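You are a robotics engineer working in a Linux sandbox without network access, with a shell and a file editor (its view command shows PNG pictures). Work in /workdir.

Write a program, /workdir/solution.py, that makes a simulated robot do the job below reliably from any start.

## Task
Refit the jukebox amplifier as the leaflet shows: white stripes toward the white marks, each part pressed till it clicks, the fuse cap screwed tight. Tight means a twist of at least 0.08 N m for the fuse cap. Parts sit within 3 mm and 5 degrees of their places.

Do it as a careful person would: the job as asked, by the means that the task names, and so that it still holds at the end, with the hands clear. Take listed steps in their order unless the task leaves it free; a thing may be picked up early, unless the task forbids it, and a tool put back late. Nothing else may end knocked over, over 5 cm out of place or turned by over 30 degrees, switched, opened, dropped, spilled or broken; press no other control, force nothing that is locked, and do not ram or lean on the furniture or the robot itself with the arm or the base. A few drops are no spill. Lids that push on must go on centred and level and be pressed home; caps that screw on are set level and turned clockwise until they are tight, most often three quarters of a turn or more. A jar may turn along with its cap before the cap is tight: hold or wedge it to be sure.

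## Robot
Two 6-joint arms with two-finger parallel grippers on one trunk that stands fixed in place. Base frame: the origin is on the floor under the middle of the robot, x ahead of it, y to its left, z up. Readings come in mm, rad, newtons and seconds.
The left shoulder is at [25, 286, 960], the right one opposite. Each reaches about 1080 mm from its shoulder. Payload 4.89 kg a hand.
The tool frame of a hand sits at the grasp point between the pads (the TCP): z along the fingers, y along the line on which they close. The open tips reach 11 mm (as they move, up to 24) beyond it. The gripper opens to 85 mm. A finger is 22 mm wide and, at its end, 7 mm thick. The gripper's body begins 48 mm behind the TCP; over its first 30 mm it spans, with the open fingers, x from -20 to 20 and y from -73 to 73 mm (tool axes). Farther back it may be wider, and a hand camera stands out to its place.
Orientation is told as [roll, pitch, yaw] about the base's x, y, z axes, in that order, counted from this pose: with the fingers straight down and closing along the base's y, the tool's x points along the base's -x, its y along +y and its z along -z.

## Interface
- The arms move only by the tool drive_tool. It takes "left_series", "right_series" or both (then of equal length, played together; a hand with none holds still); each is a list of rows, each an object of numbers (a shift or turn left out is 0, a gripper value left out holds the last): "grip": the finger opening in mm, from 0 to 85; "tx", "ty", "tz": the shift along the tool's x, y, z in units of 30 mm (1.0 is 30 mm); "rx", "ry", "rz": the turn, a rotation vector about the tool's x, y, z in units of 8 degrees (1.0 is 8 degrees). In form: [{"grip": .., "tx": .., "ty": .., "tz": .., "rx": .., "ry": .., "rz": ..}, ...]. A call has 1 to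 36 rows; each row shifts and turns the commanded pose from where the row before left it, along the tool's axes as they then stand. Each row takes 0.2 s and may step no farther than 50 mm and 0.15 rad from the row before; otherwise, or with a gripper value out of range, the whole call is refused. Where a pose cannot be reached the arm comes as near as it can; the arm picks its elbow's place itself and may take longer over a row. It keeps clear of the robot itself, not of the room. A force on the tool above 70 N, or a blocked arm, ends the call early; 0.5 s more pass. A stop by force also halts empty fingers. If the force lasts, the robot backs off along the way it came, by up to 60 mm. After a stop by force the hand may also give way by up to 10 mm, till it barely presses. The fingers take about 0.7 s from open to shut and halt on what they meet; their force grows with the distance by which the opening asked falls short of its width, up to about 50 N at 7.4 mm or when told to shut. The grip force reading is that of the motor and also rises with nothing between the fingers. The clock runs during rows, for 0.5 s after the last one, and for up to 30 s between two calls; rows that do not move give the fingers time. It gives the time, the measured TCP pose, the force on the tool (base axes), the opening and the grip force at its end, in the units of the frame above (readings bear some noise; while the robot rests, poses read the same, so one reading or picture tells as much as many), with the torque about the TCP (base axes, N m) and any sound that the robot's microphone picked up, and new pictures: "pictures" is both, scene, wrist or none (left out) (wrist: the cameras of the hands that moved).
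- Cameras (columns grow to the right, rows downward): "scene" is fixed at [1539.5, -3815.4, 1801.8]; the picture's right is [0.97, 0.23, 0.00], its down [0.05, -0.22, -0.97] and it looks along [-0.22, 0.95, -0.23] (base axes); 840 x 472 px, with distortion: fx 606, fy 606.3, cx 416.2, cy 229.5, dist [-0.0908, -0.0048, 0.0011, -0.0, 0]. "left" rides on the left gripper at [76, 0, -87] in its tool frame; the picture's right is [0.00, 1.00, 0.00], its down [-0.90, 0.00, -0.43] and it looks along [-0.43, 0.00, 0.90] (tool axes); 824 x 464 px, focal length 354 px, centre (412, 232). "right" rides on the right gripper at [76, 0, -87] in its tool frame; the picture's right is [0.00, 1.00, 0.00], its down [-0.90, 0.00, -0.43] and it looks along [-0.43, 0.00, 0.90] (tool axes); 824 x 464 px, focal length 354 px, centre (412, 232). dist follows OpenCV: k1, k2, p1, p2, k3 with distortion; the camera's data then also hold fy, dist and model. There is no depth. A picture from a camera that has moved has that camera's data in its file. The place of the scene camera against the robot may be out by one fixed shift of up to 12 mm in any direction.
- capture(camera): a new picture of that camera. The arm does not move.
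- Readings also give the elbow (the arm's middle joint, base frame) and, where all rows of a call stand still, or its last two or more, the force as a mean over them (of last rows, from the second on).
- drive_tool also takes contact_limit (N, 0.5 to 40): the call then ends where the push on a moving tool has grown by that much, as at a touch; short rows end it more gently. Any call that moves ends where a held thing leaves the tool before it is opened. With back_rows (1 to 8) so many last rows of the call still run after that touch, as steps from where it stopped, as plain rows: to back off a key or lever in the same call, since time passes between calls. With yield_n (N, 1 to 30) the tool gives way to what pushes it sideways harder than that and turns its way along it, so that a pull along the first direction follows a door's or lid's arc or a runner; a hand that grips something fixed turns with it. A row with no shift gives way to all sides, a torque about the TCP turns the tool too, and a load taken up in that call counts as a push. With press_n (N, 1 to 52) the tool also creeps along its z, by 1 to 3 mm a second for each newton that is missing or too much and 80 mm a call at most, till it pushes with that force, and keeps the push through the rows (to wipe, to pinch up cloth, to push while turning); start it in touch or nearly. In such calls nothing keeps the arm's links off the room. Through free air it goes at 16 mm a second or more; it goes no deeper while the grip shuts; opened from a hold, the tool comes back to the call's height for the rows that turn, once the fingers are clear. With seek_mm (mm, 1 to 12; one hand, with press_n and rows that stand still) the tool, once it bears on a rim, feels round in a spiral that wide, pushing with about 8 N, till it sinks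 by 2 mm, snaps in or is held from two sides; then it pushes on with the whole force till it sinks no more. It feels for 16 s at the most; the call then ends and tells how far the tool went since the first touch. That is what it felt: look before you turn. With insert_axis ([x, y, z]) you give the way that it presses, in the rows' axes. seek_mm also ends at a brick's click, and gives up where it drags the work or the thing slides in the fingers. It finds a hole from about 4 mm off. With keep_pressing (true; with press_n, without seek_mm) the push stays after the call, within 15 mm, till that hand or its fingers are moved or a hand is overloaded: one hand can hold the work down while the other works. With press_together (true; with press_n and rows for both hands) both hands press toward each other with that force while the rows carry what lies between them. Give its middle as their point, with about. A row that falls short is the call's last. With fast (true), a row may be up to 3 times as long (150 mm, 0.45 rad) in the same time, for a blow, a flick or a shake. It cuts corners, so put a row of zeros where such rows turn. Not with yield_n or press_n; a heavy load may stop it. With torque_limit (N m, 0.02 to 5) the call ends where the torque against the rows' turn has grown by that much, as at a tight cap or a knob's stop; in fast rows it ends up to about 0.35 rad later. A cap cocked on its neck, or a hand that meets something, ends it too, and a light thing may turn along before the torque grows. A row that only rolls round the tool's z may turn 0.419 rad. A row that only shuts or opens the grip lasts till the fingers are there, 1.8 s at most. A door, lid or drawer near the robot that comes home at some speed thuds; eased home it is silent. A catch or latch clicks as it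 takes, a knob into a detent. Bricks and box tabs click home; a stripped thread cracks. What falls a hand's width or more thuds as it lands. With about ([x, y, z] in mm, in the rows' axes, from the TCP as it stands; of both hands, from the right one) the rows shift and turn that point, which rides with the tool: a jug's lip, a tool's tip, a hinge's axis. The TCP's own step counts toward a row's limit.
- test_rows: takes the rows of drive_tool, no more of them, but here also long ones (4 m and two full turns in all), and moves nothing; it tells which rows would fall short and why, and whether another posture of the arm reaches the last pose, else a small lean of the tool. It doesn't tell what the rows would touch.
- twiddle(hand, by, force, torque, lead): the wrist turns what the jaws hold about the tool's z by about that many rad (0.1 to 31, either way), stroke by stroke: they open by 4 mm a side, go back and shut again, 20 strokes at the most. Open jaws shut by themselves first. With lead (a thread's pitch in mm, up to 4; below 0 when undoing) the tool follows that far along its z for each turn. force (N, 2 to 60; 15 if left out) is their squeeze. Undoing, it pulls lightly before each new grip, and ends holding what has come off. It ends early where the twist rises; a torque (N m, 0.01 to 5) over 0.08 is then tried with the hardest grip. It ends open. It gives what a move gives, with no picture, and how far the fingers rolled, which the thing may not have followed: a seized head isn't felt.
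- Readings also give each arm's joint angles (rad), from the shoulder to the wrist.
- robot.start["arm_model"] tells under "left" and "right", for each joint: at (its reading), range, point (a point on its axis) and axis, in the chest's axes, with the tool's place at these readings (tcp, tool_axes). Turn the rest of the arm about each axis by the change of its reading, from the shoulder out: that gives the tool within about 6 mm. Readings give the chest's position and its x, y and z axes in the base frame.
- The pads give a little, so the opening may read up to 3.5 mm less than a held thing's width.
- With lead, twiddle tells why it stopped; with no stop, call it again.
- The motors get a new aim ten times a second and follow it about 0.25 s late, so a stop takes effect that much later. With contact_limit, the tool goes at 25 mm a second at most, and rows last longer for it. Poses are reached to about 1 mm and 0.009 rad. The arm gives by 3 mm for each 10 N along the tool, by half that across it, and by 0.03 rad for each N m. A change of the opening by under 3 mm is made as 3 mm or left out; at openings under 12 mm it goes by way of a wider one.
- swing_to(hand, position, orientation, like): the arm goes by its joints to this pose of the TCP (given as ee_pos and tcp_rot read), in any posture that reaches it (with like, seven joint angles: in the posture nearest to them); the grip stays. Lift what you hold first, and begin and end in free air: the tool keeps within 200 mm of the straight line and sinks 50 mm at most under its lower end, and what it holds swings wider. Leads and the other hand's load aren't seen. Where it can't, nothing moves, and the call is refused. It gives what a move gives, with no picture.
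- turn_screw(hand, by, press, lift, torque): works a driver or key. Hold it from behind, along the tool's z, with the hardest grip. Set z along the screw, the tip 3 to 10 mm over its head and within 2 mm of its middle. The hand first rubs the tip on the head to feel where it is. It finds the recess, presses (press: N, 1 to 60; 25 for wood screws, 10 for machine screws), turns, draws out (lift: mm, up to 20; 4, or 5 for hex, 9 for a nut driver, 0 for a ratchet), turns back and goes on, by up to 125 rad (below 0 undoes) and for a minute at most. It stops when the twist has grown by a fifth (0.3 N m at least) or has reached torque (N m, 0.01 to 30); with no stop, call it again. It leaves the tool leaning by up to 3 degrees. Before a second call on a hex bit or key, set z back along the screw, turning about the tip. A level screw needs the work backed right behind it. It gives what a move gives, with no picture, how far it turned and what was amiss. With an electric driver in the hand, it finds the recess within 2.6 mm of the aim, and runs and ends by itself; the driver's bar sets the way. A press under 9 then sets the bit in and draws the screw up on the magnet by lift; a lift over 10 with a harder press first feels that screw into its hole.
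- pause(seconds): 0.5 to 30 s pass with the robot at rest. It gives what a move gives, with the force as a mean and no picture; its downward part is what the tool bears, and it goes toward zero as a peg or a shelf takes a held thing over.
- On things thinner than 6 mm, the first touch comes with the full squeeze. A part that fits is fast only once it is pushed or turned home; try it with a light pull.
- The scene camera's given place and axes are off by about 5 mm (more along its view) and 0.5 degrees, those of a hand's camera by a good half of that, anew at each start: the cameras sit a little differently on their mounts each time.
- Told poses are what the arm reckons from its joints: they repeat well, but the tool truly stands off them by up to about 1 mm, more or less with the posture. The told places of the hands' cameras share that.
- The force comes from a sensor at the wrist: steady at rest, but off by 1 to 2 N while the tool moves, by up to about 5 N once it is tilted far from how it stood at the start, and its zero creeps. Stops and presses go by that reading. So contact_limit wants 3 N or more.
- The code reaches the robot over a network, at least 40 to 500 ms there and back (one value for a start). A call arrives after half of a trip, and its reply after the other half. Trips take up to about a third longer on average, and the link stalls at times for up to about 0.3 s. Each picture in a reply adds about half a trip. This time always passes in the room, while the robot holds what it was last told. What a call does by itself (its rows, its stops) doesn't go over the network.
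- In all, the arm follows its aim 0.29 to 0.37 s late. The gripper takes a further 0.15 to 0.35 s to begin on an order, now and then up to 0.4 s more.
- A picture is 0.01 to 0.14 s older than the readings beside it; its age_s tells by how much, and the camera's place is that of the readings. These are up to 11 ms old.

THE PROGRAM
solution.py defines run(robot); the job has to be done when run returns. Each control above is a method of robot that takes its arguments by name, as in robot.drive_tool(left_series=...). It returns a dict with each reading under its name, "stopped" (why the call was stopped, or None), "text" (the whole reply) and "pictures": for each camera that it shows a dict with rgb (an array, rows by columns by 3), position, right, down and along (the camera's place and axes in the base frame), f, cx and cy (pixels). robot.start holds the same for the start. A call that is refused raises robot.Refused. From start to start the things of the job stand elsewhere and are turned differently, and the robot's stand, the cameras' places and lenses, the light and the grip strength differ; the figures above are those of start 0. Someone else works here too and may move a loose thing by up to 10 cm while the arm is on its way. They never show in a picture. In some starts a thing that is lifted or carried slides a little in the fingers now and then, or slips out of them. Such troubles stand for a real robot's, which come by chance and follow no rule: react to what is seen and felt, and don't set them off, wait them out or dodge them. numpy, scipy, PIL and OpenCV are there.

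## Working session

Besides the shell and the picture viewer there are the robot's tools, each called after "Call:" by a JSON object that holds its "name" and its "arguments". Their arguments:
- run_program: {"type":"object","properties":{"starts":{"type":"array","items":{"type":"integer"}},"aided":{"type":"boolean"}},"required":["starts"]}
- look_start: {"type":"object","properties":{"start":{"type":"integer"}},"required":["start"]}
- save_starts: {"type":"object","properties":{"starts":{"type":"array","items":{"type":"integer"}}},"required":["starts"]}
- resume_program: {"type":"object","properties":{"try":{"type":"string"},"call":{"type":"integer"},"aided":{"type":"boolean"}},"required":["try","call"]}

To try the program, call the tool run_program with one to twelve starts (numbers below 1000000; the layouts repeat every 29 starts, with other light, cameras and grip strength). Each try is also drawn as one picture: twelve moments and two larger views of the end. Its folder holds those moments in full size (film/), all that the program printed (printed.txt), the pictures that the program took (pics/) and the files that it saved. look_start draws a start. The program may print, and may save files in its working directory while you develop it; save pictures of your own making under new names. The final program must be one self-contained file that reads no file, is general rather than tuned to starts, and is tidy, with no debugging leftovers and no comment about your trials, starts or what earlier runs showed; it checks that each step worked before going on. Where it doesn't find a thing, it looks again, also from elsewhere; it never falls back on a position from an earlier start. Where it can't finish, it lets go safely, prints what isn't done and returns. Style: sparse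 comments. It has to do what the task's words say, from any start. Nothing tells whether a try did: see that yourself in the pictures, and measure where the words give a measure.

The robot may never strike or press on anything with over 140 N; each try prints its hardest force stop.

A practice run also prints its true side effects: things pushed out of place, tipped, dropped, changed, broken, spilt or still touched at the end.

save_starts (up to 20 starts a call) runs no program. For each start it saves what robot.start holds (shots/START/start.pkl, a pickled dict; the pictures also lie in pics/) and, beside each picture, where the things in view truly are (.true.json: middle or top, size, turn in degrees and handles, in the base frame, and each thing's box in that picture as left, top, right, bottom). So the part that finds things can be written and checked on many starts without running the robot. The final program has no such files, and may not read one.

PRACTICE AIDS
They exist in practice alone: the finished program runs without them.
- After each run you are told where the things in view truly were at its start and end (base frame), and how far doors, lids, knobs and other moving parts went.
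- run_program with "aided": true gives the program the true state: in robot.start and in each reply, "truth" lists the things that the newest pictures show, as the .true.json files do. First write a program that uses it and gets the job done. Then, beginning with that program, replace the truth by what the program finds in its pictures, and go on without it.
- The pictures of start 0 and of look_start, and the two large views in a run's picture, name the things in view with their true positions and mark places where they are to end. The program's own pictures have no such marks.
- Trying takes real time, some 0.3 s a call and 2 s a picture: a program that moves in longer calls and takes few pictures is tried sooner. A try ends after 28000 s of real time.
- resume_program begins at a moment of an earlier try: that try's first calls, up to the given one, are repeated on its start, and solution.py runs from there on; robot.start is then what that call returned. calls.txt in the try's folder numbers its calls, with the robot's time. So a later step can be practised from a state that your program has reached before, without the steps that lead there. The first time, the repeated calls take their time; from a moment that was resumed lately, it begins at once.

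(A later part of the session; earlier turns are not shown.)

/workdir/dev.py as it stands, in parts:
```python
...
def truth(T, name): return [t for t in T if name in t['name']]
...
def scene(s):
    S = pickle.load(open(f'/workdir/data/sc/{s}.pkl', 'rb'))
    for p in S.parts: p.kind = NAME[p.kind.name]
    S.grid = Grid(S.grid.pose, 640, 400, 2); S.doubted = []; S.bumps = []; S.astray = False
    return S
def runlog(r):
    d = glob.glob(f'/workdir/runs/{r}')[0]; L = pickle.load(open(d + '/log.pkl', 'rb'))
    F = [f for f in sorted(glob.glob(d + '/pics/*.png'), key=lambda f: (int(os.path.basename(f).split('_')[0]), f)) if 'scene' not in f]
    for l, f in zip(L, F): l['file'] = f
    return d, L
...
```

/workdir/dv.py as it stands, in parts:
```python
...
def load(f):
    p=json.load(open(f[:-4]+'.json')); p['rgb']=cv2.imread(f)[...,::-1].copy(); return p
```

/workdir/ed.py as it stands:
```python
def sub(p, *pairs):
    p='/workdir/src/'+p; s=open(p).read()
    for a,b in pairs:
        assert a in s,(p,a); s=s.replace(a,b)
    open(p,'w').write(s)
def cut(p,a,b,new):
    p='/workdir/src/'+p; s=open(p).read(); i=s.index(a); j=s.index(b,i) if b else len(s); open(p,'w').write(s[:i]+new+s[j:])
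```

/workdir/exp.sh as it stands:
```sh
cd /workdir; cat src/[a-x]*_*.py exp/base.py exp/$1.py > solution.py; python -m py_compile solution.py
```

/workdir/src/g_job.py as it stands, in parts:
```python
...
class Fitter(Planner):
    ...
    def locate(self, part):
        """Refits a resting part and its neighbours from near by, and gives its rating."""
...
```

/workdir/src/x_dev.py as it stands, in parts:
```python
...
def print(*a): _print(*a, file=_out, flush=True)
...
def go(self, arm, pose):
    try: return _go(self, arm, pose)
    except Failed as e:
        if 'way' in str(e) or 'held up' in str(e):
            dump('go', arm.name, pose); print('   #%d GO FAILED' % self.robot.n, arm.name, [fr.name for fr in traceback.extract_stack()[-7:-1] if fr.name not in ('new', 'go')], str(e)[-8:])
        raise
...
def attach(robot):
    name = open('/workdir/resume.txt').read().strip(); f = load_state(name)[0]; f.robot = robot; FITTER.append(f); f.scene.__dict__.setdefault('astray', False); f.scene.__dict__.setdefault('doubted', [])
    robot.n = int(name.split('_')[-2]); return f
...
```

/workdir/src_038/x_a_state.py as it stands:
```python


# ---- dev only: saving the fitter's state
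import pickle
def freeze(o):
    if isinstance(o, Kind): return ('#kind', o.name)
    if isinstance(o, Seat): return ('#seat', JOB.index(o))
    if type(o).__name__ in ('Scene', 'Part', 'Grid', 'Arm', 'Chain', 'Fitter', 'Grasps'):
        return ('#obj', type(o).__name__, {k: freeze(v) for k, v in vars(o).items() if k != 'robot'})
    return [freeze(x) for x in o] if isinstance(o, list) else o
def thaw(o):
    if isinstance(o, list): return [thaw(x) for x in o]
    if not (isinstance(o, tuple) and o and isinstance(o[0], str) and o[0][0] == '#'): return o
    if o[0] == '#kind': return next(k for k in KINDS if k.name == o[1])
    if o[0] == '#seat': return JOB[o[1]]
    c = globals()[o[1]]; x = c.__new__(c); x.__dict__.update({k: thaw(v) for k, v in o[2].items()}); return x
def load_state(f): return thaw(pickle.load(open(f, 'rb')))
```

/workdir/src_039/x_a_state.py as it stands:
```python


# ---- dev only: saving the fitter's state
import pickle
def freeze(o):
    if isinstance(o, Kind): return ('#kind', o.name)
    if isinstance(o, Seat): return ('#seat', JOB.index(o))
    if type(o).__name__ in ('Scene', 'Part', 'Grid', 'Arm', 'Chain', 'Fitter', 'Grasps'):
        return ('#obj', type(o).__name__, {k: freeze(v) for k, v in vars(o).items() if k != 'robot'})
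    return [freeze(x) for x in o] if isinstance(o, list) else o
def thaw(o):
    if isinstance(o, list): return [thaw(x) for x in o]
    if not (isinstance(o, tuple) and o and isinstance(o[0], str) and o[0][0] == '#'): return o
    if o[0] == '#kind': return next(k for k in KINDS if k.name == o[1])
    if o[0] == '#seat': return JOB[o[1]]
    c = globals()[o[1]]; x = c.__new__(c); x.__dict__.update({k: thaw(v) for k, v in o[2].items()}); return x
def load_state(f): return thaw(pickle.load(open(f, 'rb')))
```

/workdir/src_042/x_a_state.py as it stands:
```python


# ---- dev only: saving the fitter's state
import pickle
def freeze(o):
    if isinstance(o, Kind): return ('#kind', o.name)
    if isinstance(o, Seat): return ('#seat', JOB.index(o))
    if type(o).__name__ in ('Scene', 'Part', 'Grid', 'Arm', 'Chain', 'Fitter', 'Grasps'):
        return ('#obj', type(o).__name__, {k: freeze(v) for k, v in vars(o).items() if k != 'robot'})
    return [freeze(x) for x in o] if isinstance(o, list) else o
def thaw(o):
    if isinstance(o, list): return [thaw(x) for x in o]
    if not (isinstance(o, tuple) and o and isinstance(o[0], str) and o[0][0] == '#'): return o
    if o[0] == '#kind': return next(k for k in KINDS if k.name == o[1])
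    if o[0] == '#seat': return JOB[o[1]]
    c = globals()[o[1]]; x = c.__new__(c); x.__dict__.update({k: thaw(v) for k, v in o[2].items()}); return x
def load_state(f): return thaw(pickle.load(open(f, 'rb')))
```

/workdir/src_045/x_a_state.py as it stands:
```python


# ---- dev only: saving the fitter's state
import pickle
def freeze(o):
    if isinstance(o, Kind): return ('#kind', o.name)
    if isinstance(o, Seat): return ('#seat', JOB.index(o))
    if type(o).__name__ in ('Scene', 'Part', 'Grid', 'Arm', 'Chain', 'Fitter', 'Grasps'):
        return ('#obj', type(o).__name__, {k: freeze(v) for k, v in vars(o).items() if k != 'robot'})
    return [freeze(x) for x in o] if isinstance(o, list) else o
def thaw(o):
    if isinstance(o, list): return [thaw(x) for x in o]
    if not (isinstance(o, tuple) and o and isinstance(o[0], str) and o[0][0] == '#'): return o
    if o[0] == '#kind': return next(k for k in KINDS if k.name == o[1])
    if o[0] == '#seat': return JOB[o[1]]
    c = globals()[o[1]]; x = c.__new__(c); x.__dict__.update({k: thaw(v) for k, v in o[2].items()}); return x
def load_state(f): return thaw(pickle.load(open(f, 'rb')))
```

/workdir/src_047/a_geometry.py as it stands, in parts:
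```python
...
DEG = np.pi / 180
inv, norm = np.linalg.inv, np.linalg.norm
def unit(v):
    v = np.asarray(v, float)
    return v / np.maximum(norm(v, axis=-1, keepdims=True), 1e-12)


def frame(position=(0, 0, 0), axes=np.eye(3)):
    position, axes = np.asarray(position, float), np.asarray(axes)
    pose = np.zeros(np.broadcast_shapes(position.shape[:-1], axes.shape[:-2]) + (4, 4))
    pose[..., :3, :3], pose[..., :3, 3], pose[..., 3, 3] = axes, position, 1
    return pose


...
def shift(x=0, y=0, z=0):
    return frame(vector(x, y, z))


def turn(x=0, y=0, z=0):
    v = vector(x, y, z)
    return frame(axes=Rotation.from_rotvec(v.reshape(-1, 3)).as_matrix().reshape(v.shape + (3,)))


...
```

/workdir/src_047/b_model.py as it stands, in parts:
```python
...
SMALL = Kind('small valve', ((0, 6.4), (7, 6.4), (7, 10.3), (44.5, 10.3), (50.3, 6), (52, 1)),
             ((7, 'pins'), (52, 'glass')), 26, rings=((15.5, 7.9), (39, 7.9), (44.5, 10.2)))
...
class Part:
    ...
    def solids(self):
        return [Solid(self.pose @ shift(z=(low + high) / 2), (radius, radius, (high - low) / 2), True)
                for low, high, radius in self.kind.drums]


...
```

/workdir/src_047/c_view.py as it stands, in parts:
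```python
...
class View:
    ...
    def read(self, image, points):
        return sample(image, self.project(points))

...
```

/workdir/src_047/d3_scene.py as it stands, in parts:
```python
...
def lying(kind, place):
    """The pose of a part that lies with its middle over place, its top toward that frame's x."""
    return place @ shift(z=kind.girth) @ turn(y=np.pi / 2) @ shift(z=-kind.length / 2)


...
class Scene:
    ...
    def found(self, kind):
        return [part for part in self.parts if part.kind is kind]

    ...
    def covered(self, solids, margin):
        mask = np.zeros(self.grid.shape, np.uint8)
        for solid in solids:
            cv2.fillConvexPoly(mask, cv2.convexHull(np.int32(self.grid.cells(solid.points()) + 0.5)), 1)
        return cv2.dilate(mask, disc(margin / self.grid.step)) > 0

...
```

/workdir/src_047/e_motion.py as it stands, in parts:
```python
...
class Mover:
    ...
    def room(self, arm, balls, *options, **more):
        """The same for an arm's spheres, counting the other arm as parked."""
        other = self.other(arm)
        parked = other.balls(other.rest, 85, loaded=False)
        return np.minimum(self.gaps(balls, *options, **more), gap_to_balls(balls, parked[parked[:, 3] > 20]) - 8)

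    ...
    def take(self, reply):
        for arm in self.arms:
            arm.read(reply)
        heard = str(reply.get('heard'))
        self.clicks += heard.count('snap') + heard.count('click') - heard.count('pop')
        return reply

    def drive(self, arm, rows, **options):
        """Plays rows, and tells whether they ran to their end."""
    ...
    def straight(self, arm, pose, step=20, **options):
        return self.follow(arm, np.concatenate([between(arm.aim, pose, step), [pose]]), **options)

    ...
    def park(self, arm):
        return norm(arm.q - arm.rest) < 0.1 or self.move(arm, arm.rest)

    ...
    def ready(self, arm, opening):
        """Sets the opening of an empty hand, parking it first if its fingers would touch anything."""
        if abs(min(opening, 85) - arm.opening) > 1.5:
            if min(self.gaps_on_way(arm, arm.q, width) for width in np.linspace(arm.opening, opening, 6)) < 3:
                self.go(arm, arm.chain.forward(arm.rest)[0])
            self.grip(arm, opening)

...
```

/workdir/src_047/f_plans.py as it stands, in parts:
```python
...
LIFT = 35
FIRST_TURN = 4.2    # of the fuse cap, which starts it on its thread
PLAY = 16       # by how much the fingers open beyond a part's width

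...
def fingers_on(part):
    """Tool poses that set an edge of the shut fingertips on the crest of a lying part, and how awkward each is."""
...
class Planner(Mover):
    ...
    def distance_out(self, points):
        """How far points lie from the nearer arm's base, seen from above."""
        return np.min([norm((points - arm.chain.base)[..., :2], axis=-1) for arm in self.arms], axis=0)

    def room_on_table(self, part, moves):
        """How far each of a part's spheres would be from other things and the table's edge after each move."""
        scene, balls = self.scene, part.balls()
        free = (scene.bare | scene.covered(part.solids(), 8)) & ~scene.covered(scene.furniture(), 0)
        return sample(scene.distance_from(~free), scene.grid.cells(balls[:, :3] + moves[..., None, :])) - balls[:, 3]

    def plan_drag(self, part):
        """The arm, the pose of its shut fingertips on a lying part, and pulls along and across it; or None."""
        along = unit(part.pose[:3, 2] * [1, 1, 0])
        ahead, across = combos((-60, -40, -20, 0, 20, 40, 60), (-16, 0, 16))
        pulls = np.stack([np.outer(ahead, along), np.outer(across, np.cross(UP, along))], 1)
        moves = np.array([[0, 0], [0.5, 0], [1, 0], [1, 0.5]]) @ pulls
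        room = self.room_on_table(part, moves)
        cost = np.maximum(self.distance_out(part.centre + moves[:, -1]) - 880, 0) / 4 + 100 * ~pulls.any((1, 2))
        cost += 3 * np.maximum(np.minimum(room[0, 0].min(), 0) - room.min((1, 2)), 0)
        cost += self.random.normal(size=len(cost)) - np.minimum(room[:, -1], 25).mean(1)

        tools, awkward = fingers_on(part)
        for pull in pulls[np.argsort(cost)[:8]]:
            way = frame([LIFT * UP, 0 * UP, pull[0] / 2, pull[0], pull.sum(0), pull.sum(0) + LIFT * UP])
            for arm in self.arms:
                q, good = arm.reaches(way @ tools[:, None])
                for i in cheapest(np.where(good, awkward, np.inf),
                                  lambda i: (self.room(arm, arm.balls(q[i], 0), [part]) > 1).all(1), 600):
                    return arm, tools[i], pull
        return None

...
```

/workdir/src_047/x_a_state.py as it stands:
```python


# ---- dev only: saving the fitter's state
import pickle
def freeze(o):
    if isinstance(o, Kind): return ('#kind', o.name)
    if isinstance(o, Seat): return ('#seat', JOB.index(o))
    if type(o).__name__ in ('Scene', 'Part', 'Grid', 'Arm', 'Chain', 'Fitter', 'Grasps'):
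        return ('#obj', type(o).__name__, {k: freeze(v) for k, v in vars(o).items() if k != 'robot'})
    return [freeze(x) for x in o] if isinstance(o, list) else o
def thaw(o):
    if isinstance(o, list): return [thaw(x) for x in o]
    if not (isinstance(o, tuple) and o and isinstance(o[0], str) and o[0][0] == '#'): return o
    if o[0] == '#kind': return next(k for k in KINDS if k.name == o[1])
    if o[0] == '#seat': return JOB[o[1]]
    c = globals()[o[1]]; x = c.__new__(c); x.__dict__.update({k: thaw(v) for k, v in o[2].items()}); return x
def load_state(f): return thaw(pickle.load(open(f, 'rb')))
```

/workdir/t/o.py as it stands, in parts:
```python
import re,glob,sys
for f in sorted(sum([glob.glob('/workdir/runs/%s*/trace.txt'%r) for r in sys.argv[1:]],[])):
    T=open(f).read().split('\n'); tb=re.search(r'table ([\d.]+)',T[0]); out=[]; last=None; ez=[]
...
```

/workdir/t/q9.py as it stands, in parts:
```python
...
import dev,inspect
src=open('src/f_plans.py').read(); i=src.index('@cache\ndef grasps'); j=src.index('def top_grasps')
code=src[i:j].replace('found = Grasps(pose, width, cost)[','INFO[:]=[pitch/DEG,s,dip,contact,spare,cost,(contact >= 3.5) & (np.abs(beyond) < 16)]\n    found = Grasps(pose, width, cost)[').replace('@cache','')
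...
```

```bash
cd /workdir && cat > t/x.py <<'EOF'
from dev import *
import re
for d in sorted(glob.glob('/workdir/runs/04[79]_*')):
    lines=open(d+'/trace.txt').read().split('\n'); L=None
    for i,s in enumerate(lines):
        m=re.match(r' *drag #(\d+)-(\d+).*tilt (\d+) pull (\[\[.*\]\]) at \[(.*)\]',s)
        if not m: continue
        L=L or pickle.load(open(d+'/log.pkl','rb')); a,b=int(m[1]),int(m[2]); at=np.array(m[5].split(),float); pull=np.array(eval(m[4]))
        before=min([l for l in L if l['n']<a][-1]['truth'],key=lambda t:norm(t['centre']-at))
        after=min([t for l in L if b<l['n']<b+35 for t in l['truth'] or [] if t['name']==before['name']][::-1],key=lambda t:norm(np.array(t['centre'])-before['centre']))
        print(os.path.basename(d),before['name'],'tilt',m[3],'pull',pull.tolist(),'went',np.subtract(after['centre'],before['centre'])[:2],'|',lines[i-1][20:75], 'aim z',at[2])
EOF
./py t/x.py
```

```text
047_start304 small valve tilt 30 pull [[-34.0, 22.0], [9.0, 13.0]] went [-20.  15.] | limit': 3} z 774.2 F [0.2, -1.5, 1.1] w 0.0    the forc aim z 771.8
047_start309 small valve tilt 0 pull [[34.0, -50.0], [-13.0, -9.0]] went [ 2. -3.] | limit': 3} z 773.9 F [0.2, 1.0, -0.1] w 0.0    the forc aim z 774.3
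047_start313 pilot bulb tilt 15 pull [[-0.0, -0.0], [-9.0, 13.0]] went [-4.  5.] | imit': 3} z 766.0 F [-0.8, -0.5, 1.7] w 0.0   stopped i aim z 766.8
047_start314 small valve tilt 30 pull [[-24.0, 55.0], [0.0, 0.0]] went [-15.  39.] | limit': 3} z 776.2 F [-0.3, -0.1, -0.3] w 0.0    the fo aim z 775.9
047_start34 small valve tilt 40 pull [[-1.0, -20.0], [-16.0, 1.0]] went [ -1. -18.] | limit': 3} z 776.3 F [-0.5, -0.9, 1.9] w 0.0    the for aim z 776.8
049_start208 small valve tilt 48 pull [[-24.0, -55.0], [-15.0, 6.0]] went [-1. -4.] | limit': 3} z 769.2 F [0.7, 2.6, -0.4] w 0.0   stopped i aim z 769.8
049_start208 small valve tilt 55 pull [[-19.0, -57.0], [-0.0, 0.0]] went [-10.  -4.] | limit': 3} z 772.1 F [1.1, 3.3, -0.4] w 0.0    the forc aim z 774.3
```

```bash
cd /workdir && cat > exp/far2.py <<'EOF'

def resumed(robot):
    f = attach(robot); f.take(robot.drive_tool(left_series=[{}], right_series=[{}]))
    for arm in f.arms: arm.aim = arm.measured
    for arm in f.arms: f.park(arm)
    part = f.scene.found(SMALL)[0]; f.scene.bare |= f.scene.covered(part.solids(), 4)
    part.pose = lying(SMALL, shift(1090, -82, f.scene.table) @ turn(z=62 * DEG))
    def where():
        robot.capture(camera='right'); return min((t for t in robot.truth if t['name'] == 'small valve'), key=lambda t: norm(t['centre'] - part.centre))
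    for press in (4, 8, 14, 8, 14, 4):
        try: f.locate(part)
        except Failed as e: print(e); continue
        t0 = where(); plan = f.plan_drag(part)
        if not plan: print('noplan'); break
        arm, pose, pull = plan; leg = unit(part.pose[:3, 2] * [1, 1, 0]) * 20; leg *= -np.sign(leg[0])
        f.ready(arm, 0); f.go(arm, shift(z=LIFT) @ pose); f.straight(arm, shift(z=6) @ pose); f.drive(arm, [{}] * 2); zero = arm.force
        f.straight(arm, shift(z=-5) @ pose, 2, contact_limit=3); print('touch', arm.measured[2, 3] - pose[2, 3], arm.force - zero)
        while (arm.force - zero)[2] < press - 1 and arm.measured[2, 3] > pose[2, 3] - 5:
            f.straight(arm, shift(z=-1.2) @ arm.aim); print('  down', (arm.measured - pose)[:3, 3], arm.force - zero)
        for k in range(2):
            f.straight(arm, frame(leg / 2) @ arm.aim, 3); print('  pull', (arm.measured - pose)[:3, 3], arm.force - zero)
        f.straight(arm, shift(z=LIFT) @ arm.aim, 4); t1 = where()
        print('PRESS', press, 'tilt %.0f' % (np.arccos(-pose[2, 2]) / DEG), 'x up %.2f' % pose[2, 0], 'leg', leg, 'went', np.subtract(t1['centre'], t0['centre']))
        part.pose = frame(np.subtract(t1['centre'], t0['centre']) * [1, 1, 0]) @ part.pose
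EOF
bash exp.sh far2
```

```text
(no output)
```

Call:
{"name": "resume_program", "arguments": {"try": "046_start208", "call": 499, "aided": true}}

```text
start 208: the program ran to its end; ended at 1397 s after 32 calls; force stops 0; side effects: none; picture: runs/050_start208/film.png
truly, at the start (base frame, mm): amplifier chassis middle [789.0, 77.0, 787.0], turned 140.0 degrees; cartridge fuse middle [832.0, -226.0, 750.0], turned -42.0 degrees; small valve middle [781.0, -195.0, 740.0], turned 16.0 degrees; valve shield middle [653.0, -166.0, 744.0], turned 27.0 degrees; valve shield middle [519.0, 178.0, 744.0], turned -153.0 degrees; valve shield middle [401.0, 142.0, 744.0], turned -132.0 degrees; capacitor middle [974.0, -385.0, 747.0], turned -19.0 degrees; tall valve middle [828.0, -319.0, 750.0], turned 44.0 degrees; output valve middle [697.0, -47.0, 746.0], turned -174.0 degrees; output valve middle [586.0, -112.0, 746.0], turned 105.0 degrees; fuse cap middle [583.0, 81.0, 742.0], turned 171.0 degrees; pilot bulb middle [524.0, 2.0, 735.0], turned -31.0 degrees; lamp cover middle [596.0, -13.0, 741.0], turned -64.0 degrees; volume knob middle [664.0, 289.0, 740.0], turned 91.0 degrees
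truly, at the end (base frame, mm): amplifier chassis middle [789.0, 77.0, 787.0], turned 140.0 degrees; small valve middle [880.0, 84.0, 811.0], turned 40.0 degrees; valve shield middle [653.0, -166.0, 744.0], turned 27.0 degrees; small valve middle [922.0, 49.0, 811.0], turned -105.0 degrees; small valve middle [1125.0, -100.0, 740.0], turned 154.0 degrees; valve shield middle [401.0, 142.0, 744.0], turned -132.0 degrees; capacitor middle [974.0, -385.0, 747.0], turned -19.0 degrees; tall valve middle [828.0, -319.0, 750.0], turned 44.0 degrees; output valve middle [697.0, -47.0, 746.0], turned -174.0 degrees; output valve middle [586.0, -112.0, 746.0], turned 105.0 degrees; fuse cap middle [707.0, 154.0, 809.0], turned -87.0 degrees; lamp cover middle [792.0, 161.0, 804.0], turned -76.0 degrees; volume knob middle [742.0, 200.0, 798.0], turned 80.0 degrees; valve block middle [914.0, -216.0, 739.0], turned -42.0 degrees; window wheel middle [1103.0, -318.0, 741.0], turned 15.0 degrees; amplifier leaflet middle [961.0, 218.0, 863.0], turned -45.0 degrees
fitted 7
```

```bash
cd /workdir && cut -c1-130 runs/050_start208/trace.txt | grep -v "^   #" | head -90
```

```text
locate #377-384 1s 0.52 err [ 0.5 -0.7 -0.4] tilt 92/90 yaw -115/-24.0
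touch -0.8107910452558826 [ 0.1 -0.2  0.5]
  down [ 0.3  0.  -0.8] [ 0.  -0.1  2.5]
  down [ 0.5 -0.1 -0.9] [ 0.4 -0.4  3.6]
  pull [-3.2 -8.5 -1.1] [-0.4  0.   4.4]
  pull [ -7.9 -19.1  -3.4] [-0.9  0.1 -0.2]
PRESS 4 tilt 48 x up 0.00 leg [ -8.2 -18.3   0. ] went [ 33. -21.   0.]
locate #397-402 1s 0.48 err [ 0.2  0.3 -0.4] tilt 91/90 yaw -116/154.0
noplan
cpu 2 clock 1396.1
```

```bash
cd /workdir && cat > e3.py <<'EOF'
from ed import *
cut('f_plans.py','        room = self.room_on_table(part, moves)\n','        tools, awkward = fingers_on(part)','''        room = self.room_on_table(part, moves)
        now, then = self.distance_out(part.centre), self.distance_out(part.centre + moves[:, -1])
        cost = np.maximum(then - 880, 0) / 4 - np.minimum(room[:, -1], 25).mean(1) + self.random.normal(size=len(then))
        cost += 3 * np.maximum(np.minimum(room[0, 0].min(), 0) - room.min((1, 2)), 0)
        if now > FAR_OUT and then[ahead == 0].min() < now - 2.5:
            cost += 35 * (ahead != 0)   # pulled lengthwise, it may slip from under the fingers and out of reach
        allowed = pulls.any((1, 2)) & (then < max(now, FAR_OUT))

''')
sub('f_plans.py',("for pull in pulls[np.argsort(cost)[:8]]:","for pull in pulls[allowed][np.argsort(cost[allowed])[:8]]:"),
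("PLAY = 16 ","FAR_OUT = 1045  # from an arm's base, near the end of its reach\nPLAY = 16 "))
EOF
python e3.py; bash exp.sh far; awk 'length>120' src/[a-g]*.py; timeout 200 ./py t/s.py 5 | grep "\[r\|\[l\|NO\|nodrag"; timeout 300 ./py t/s.py far | grep "\[\|None" | grep -v "111[05]"
```

```text
5 small valve  [r [ 0 16] t40 0s] c10.6 [1078. -180.] [  0. -16.] [-180.   -0.] 0.4s
small valve 1070 90  [r [ 0 16] t48 0s] 9.0
small valve 1070 135  [r [ 0 16] t48 0s] 12.8
small valve 1085 45  [r [ 0 16] t48 0s] 9.6
small valve 1085 90  nodrag None
small valve 1085 135  [r [ 0 16] t48 0s] [r [ 0 16] t48 0s] [r [ 0 16] t48 0s] 14.5
small valve 1085 180  [r [60 16] t48 0s] 3.4
small valve 1100 0  nodrag None
small valve 1100 45  nodrag None
small valve 1100 90  nodrag None
small valve 1100 135  nodrag None
small valve 1100 180  nodrag None
capacitor 1070 90  [r [ 0 16] t48 0s] 5.6
capacitor 1085 90  [r [ 0 16] t55 0s] [r [ 0 16] t48 0s] [r [ 0 16] t48 0s] 5.6
capacitor 1085 135  [r [ 0 16] t55 1s] 9.0
capacitor 1100 45  [r [ 0 16] t55 0s] 10.2
capacitor 1100 90  nodrag None
capacitor 1100 135  [r [ 0 16] t55 0s] 12.4
```

Call:
{"name": "resume_program", "arguments": {"try": "046_start208", "call": 499, "aided": true}}

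```text
start 208: the program ran to its end; ended at 1708 s after 161 calls; force stops 0; side effects: none; picture: runs/051_start208/film.png
truly, at the start (base frame, mm): amplifier chassis middle [789.0, 77.0, 787.0], turned 140.0 degrees; cartridge fuse middle [832.0, -226.0, 750.0], turned -42.0 degrees; small valve middle [781.0, -195.0, 740.0], turned 16.0 degrees; valve shield middle [653.0, -166.0, 744.0], turned 27.0 degrees; valve shield middle [519.0, 178.0, 744.0], turned -153.0 degrees; valve shield middle [401.0, 142.0, 744.0], turned -132.0 degrees; capacitor middle [974.0, -385.0, 747.0], turned -19.0 degrees; tall valve middle [828.0, -319.0, 750.0], turned 44.0 degrees; output valve middle [697.0, -47.0, 746.0], turned -174.0 degrees; output valve middle [586.0, -112.0, 746.0], turned 105.0 degrees; fuse cap middle [583.0, 81.0, 742.0], turned 171.0 degrees; pilot bulb middle [524.0, 2.0, 735.0], turned -31.0 degrees; lamp cover middle [596.0, -13.0, 741.0], turned -64.0 degrees; volume knob middle [664.0, 289.0, 740.0], turned 91.0 degrees
truly, at the end (base frame, mm): amplifier chassis middle [789.0, 77.0, 787.0], turned 140.0 degrees; small valve middle [880.0, 84.0, 811.0], turned 40.0 degrees; valve shield middle [653.0, -166.0, 744.0], turned 27.0 degrees; small valve middle [922.0, 49.0, 811.0], turned -105.0 degrees; small valve middle [838.0, 120.0, 811.0], turned 84.0 degrees; valve shield middle [401.0, 142.0, 744.0], turned -132.0 degrees; capacitor middle [974.0, -385.0, 747.0], turned -19.0 degrees; tall valve middle [824.0, -327.0, 750.0], turned -91.0 degrees; output valve middle [697.0, -47.0, 746.0], turned -174.0 degrees; output valve middle [586.0, -112.0, 746.0], turned 105.0 degrees; fuse cap middle [707.0, 154.0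, 809.0], turned -87.0 degrees; lamp cover middle [792.0, 161.0, 804.0], turned -76.0 degrees; volume knob middle [742.0, 200.0, 798.0], turned 80.0 degrees
fitted 8
```

```bash
cd /workdir && cut -c1-130 runs/051_start208/trace.txt | head -40; sed -i 's/04\[79\]_/05[1-9]_/' t/x.py; ./py t/x.py
```

```text
follow_chassis #377-383 0s [789.1  76.8 729.9] 139.9 true [([789.0, 77.0, 787.0], 140.0)]
take_stock #384-409 18s table 729.9, 8 parts [('valve shield', 591), ('valve shield', 7)]
 locate #410-418 1s 0.50 err [ 0.4 -0.5 -0.5] tilt 89/90 yaw 68/-24.0
 plan_pick #419-418 0s 
   #421 r {'contact_limit': 3} z 768.4 F [1.1, 3.0, -1.6] w 0.0   stopped in row 21 (right hand): the force on the tool changed by
 drag #419-425 0s tilt 55 pull [[0.0, 0.0], [-15.0, 6.0]] at [1077.4  -91.2  767.9]
 take_stock #426-448 17s table 729.9, 8 parts [('valve shield', 7)]
 locate #449-452 1s 0.49 err [ 0.5  0.1 -0.5] tilt 91/90 yaw -114/156.0
 plan_pick #453-452 0s 
   #456 r {'contact_limit': 3} z 768.9 F [0.7, 3.5, -0.4] w 0.0    the force on the tool changed by as much as 
 drag #453-460 0s tilt 55 pull [[0.0, 0.0], [-15.0, 6.0]] at [1071.4  -79.9  768. ]
 take_stock #461-480 17s table 729.9, 8 parts [('valve shield', 592), ('valve shield', 5)]
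 locate #481-487 1s 0.50 err [ 0.1  0.2 -0.4] tilt 92/90 yaw -115/156.0
 plan_pick #488-487 0s c 9.3 right p135 s17 w21 play 8
    still 0.47 err [ 0.1  0.2 -0.4] tilt 92/90 yaw -115/156.0
 hold #492-492 0s right w 19.9 foot [-16.8   0.   16.4] axis [40.4 -0.  40.6]
  plan_carry #493-492 0s [-14.8  -6.1  35. ]
  plan_carry #494-493 0s [-166.3  -68.9   10. ]
    fit_held 0.61 moved [ 0.2  0.1 -0.4] err [0.6 0.1 0.7] tilt 57/59 yaw 180/-113.0
  hold #507-507 0s left w 20.8 foot [ 0.1  0.  51.9] axis [ -0.1  -0.  -57.3]
 hand_over #495-509 1s 
    fit_held 0.58 moved [-1.1  0.2 -0.3] err [-1.  -0.2  0.2] tilt 60/59 yaw 25/103.0
 inspect #510-518 1s left w 20.4 foot [-0.5  0.2 51.5] axis [ -1.3  -0.2 -57.3]
    sockets [-0.4 -0. ] err [-0.5 -0.3  0.7] tilt 0/1 yaw -15/84.0
   #523 l {'contact_limit': 3.5} z 838.5 F [-1.4, -0.2, 0.7] w 20.4    the force on the tool changed by as much as 
 lower #519-523 0s z 2.0 F [-1.4 -0.2  0.7]
   #526 l {} z 836.9 F [-8.4, 3.0, 24.9] w 20.4 snap  None
 push #524-529 0s z 0.4 F [0.  0.6 7.3]
fit #410-531 41s ===== small valve
cpu 59 clock 1707.5
051_start208 small valve tilt 55 pull [[0.0, 0.0], [-15.0, 6.0]] went [-9.  4.] | limit': 3} z 768.4 F [1.1, 3.0, -1.6] w 0.0   stopped i aim z 767.9
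051_start208 small valve tilt 55 pull [[0.0, 0.0], [-15.0, 6.0]] went [-7.  3.] | limit': 3} z 768.9 F [0.7, 3.5, -0.4] w 0.0    the forc aim z 768.0
```

```bash
cd /workdir && cat > t/y.py <<'EOF'
from dev import *
L=pickle.load(open('runs/051_start208/log.pkl','rb')); last=None
for l in L:
    T=truth(l['truth'] or [],'tall')
    if T:
        k=(T[0]['centre'],T[0]['yaw'])
        if k!=last: print('  before',prev) if last else 0; print(l['n'],l['tag'],k,[(n,p[:3,3].round()) for n,p in l['view']['tools'].items()])
        last=k; prev=(l['n'],l['tag'],[(n,p[:3,3].round()) for n,p in l['view']['tools'].items()])
for l in L:
    if l['n']>485: print(l['n'],l['tag'],[(n,p[:3,3].round()) for n,p in l['view']['tools'].items()],[ (p[0],p[1][:3,3].round()) for p in l['parts'] if 'tall' in p[0]])
EOF
./py t/y.py
```

```text
381 ('follow_chassis',) ([828.0, -319.0, 750.0], 44.0) [('left', array([827., 103., 905.])), ('right', array([ 400., -560., 1110.]))]
  before (418, ('fit', 'locate'), [('left', array([ 401.,  561., 1110.])), ('right', array([1029.,  -91.,  798.]))])
431 ('fit', 'take_stock') ([824.0, -327.0, 750.0], -91.0) [('left', array([ 598.,  268., 1026.])), ('right', array([ 400., -561., 1109.]))]
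487 ('fit', 'locate') [('left', array([ 402.,  561., 1109.])), ('right', array([1024., -132.,  777.]))] [('tall valve', array([ 871., -350.,  744.]))]
490 ('fit',) [('left', array([ 402.,  561., 1109.])), ('right', array([1027., -119.,  798.]))] [('tall valve', array([ 871., -350.,  744.]))]
503 ('fit', 'hand_over') [('left', array([546.,  68., 885.])), ('right', array([621.,  -5., 853.]))] [('tall valve', array([ 871., -350.,  744.]))]
504 ('fit', 'hand_over') [('left', array([546.,  68., 885.])), ('right', array([621.,  -5., 853.]))] [('tall valve', array([ 871., -350.,  744.]))]
514 ('fit', 'inspect') [('left', array([548.,  75., 852.])), ('right', array([634.,  46., 858.]))] [('tall valve', array([ 871., -350.,  744.]))]
516 ('fit', 'inspect') [('left', array([548.,  76., 852.])), ('right', array([634.,  46., 858.]))] [('tall valve', array([ 871., -350.,  744.]))]
517 ('fit', 'inspect') [('left', array([548.,  76., 852.])), ('right', array([634.,  46., 858.]))] [('tall valve', array([ 871., -350.,  744.]))]
520 ('fit', 'lower') [('left', array([837., 117., 936.])), ('right', array([ 401., -559., 1110.]))] [('tall valve', array([ 871., -350.,  744.]))]
```

```bash
cd /workdir && cat build.sh && bash build.sh && wc solution.py && awk 'length>120' solution.py | head
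```

```text
cd /workdir; if [ "$1" = dev ]; then cat src/[a-x]*_*.py > solution.py; else cat src/[a-w]*_*.py > solution.py; fi; python -m py_compile solution.py && wc -l solution.py
2244 solution.py
  2244  13767 110748 solution.py
```

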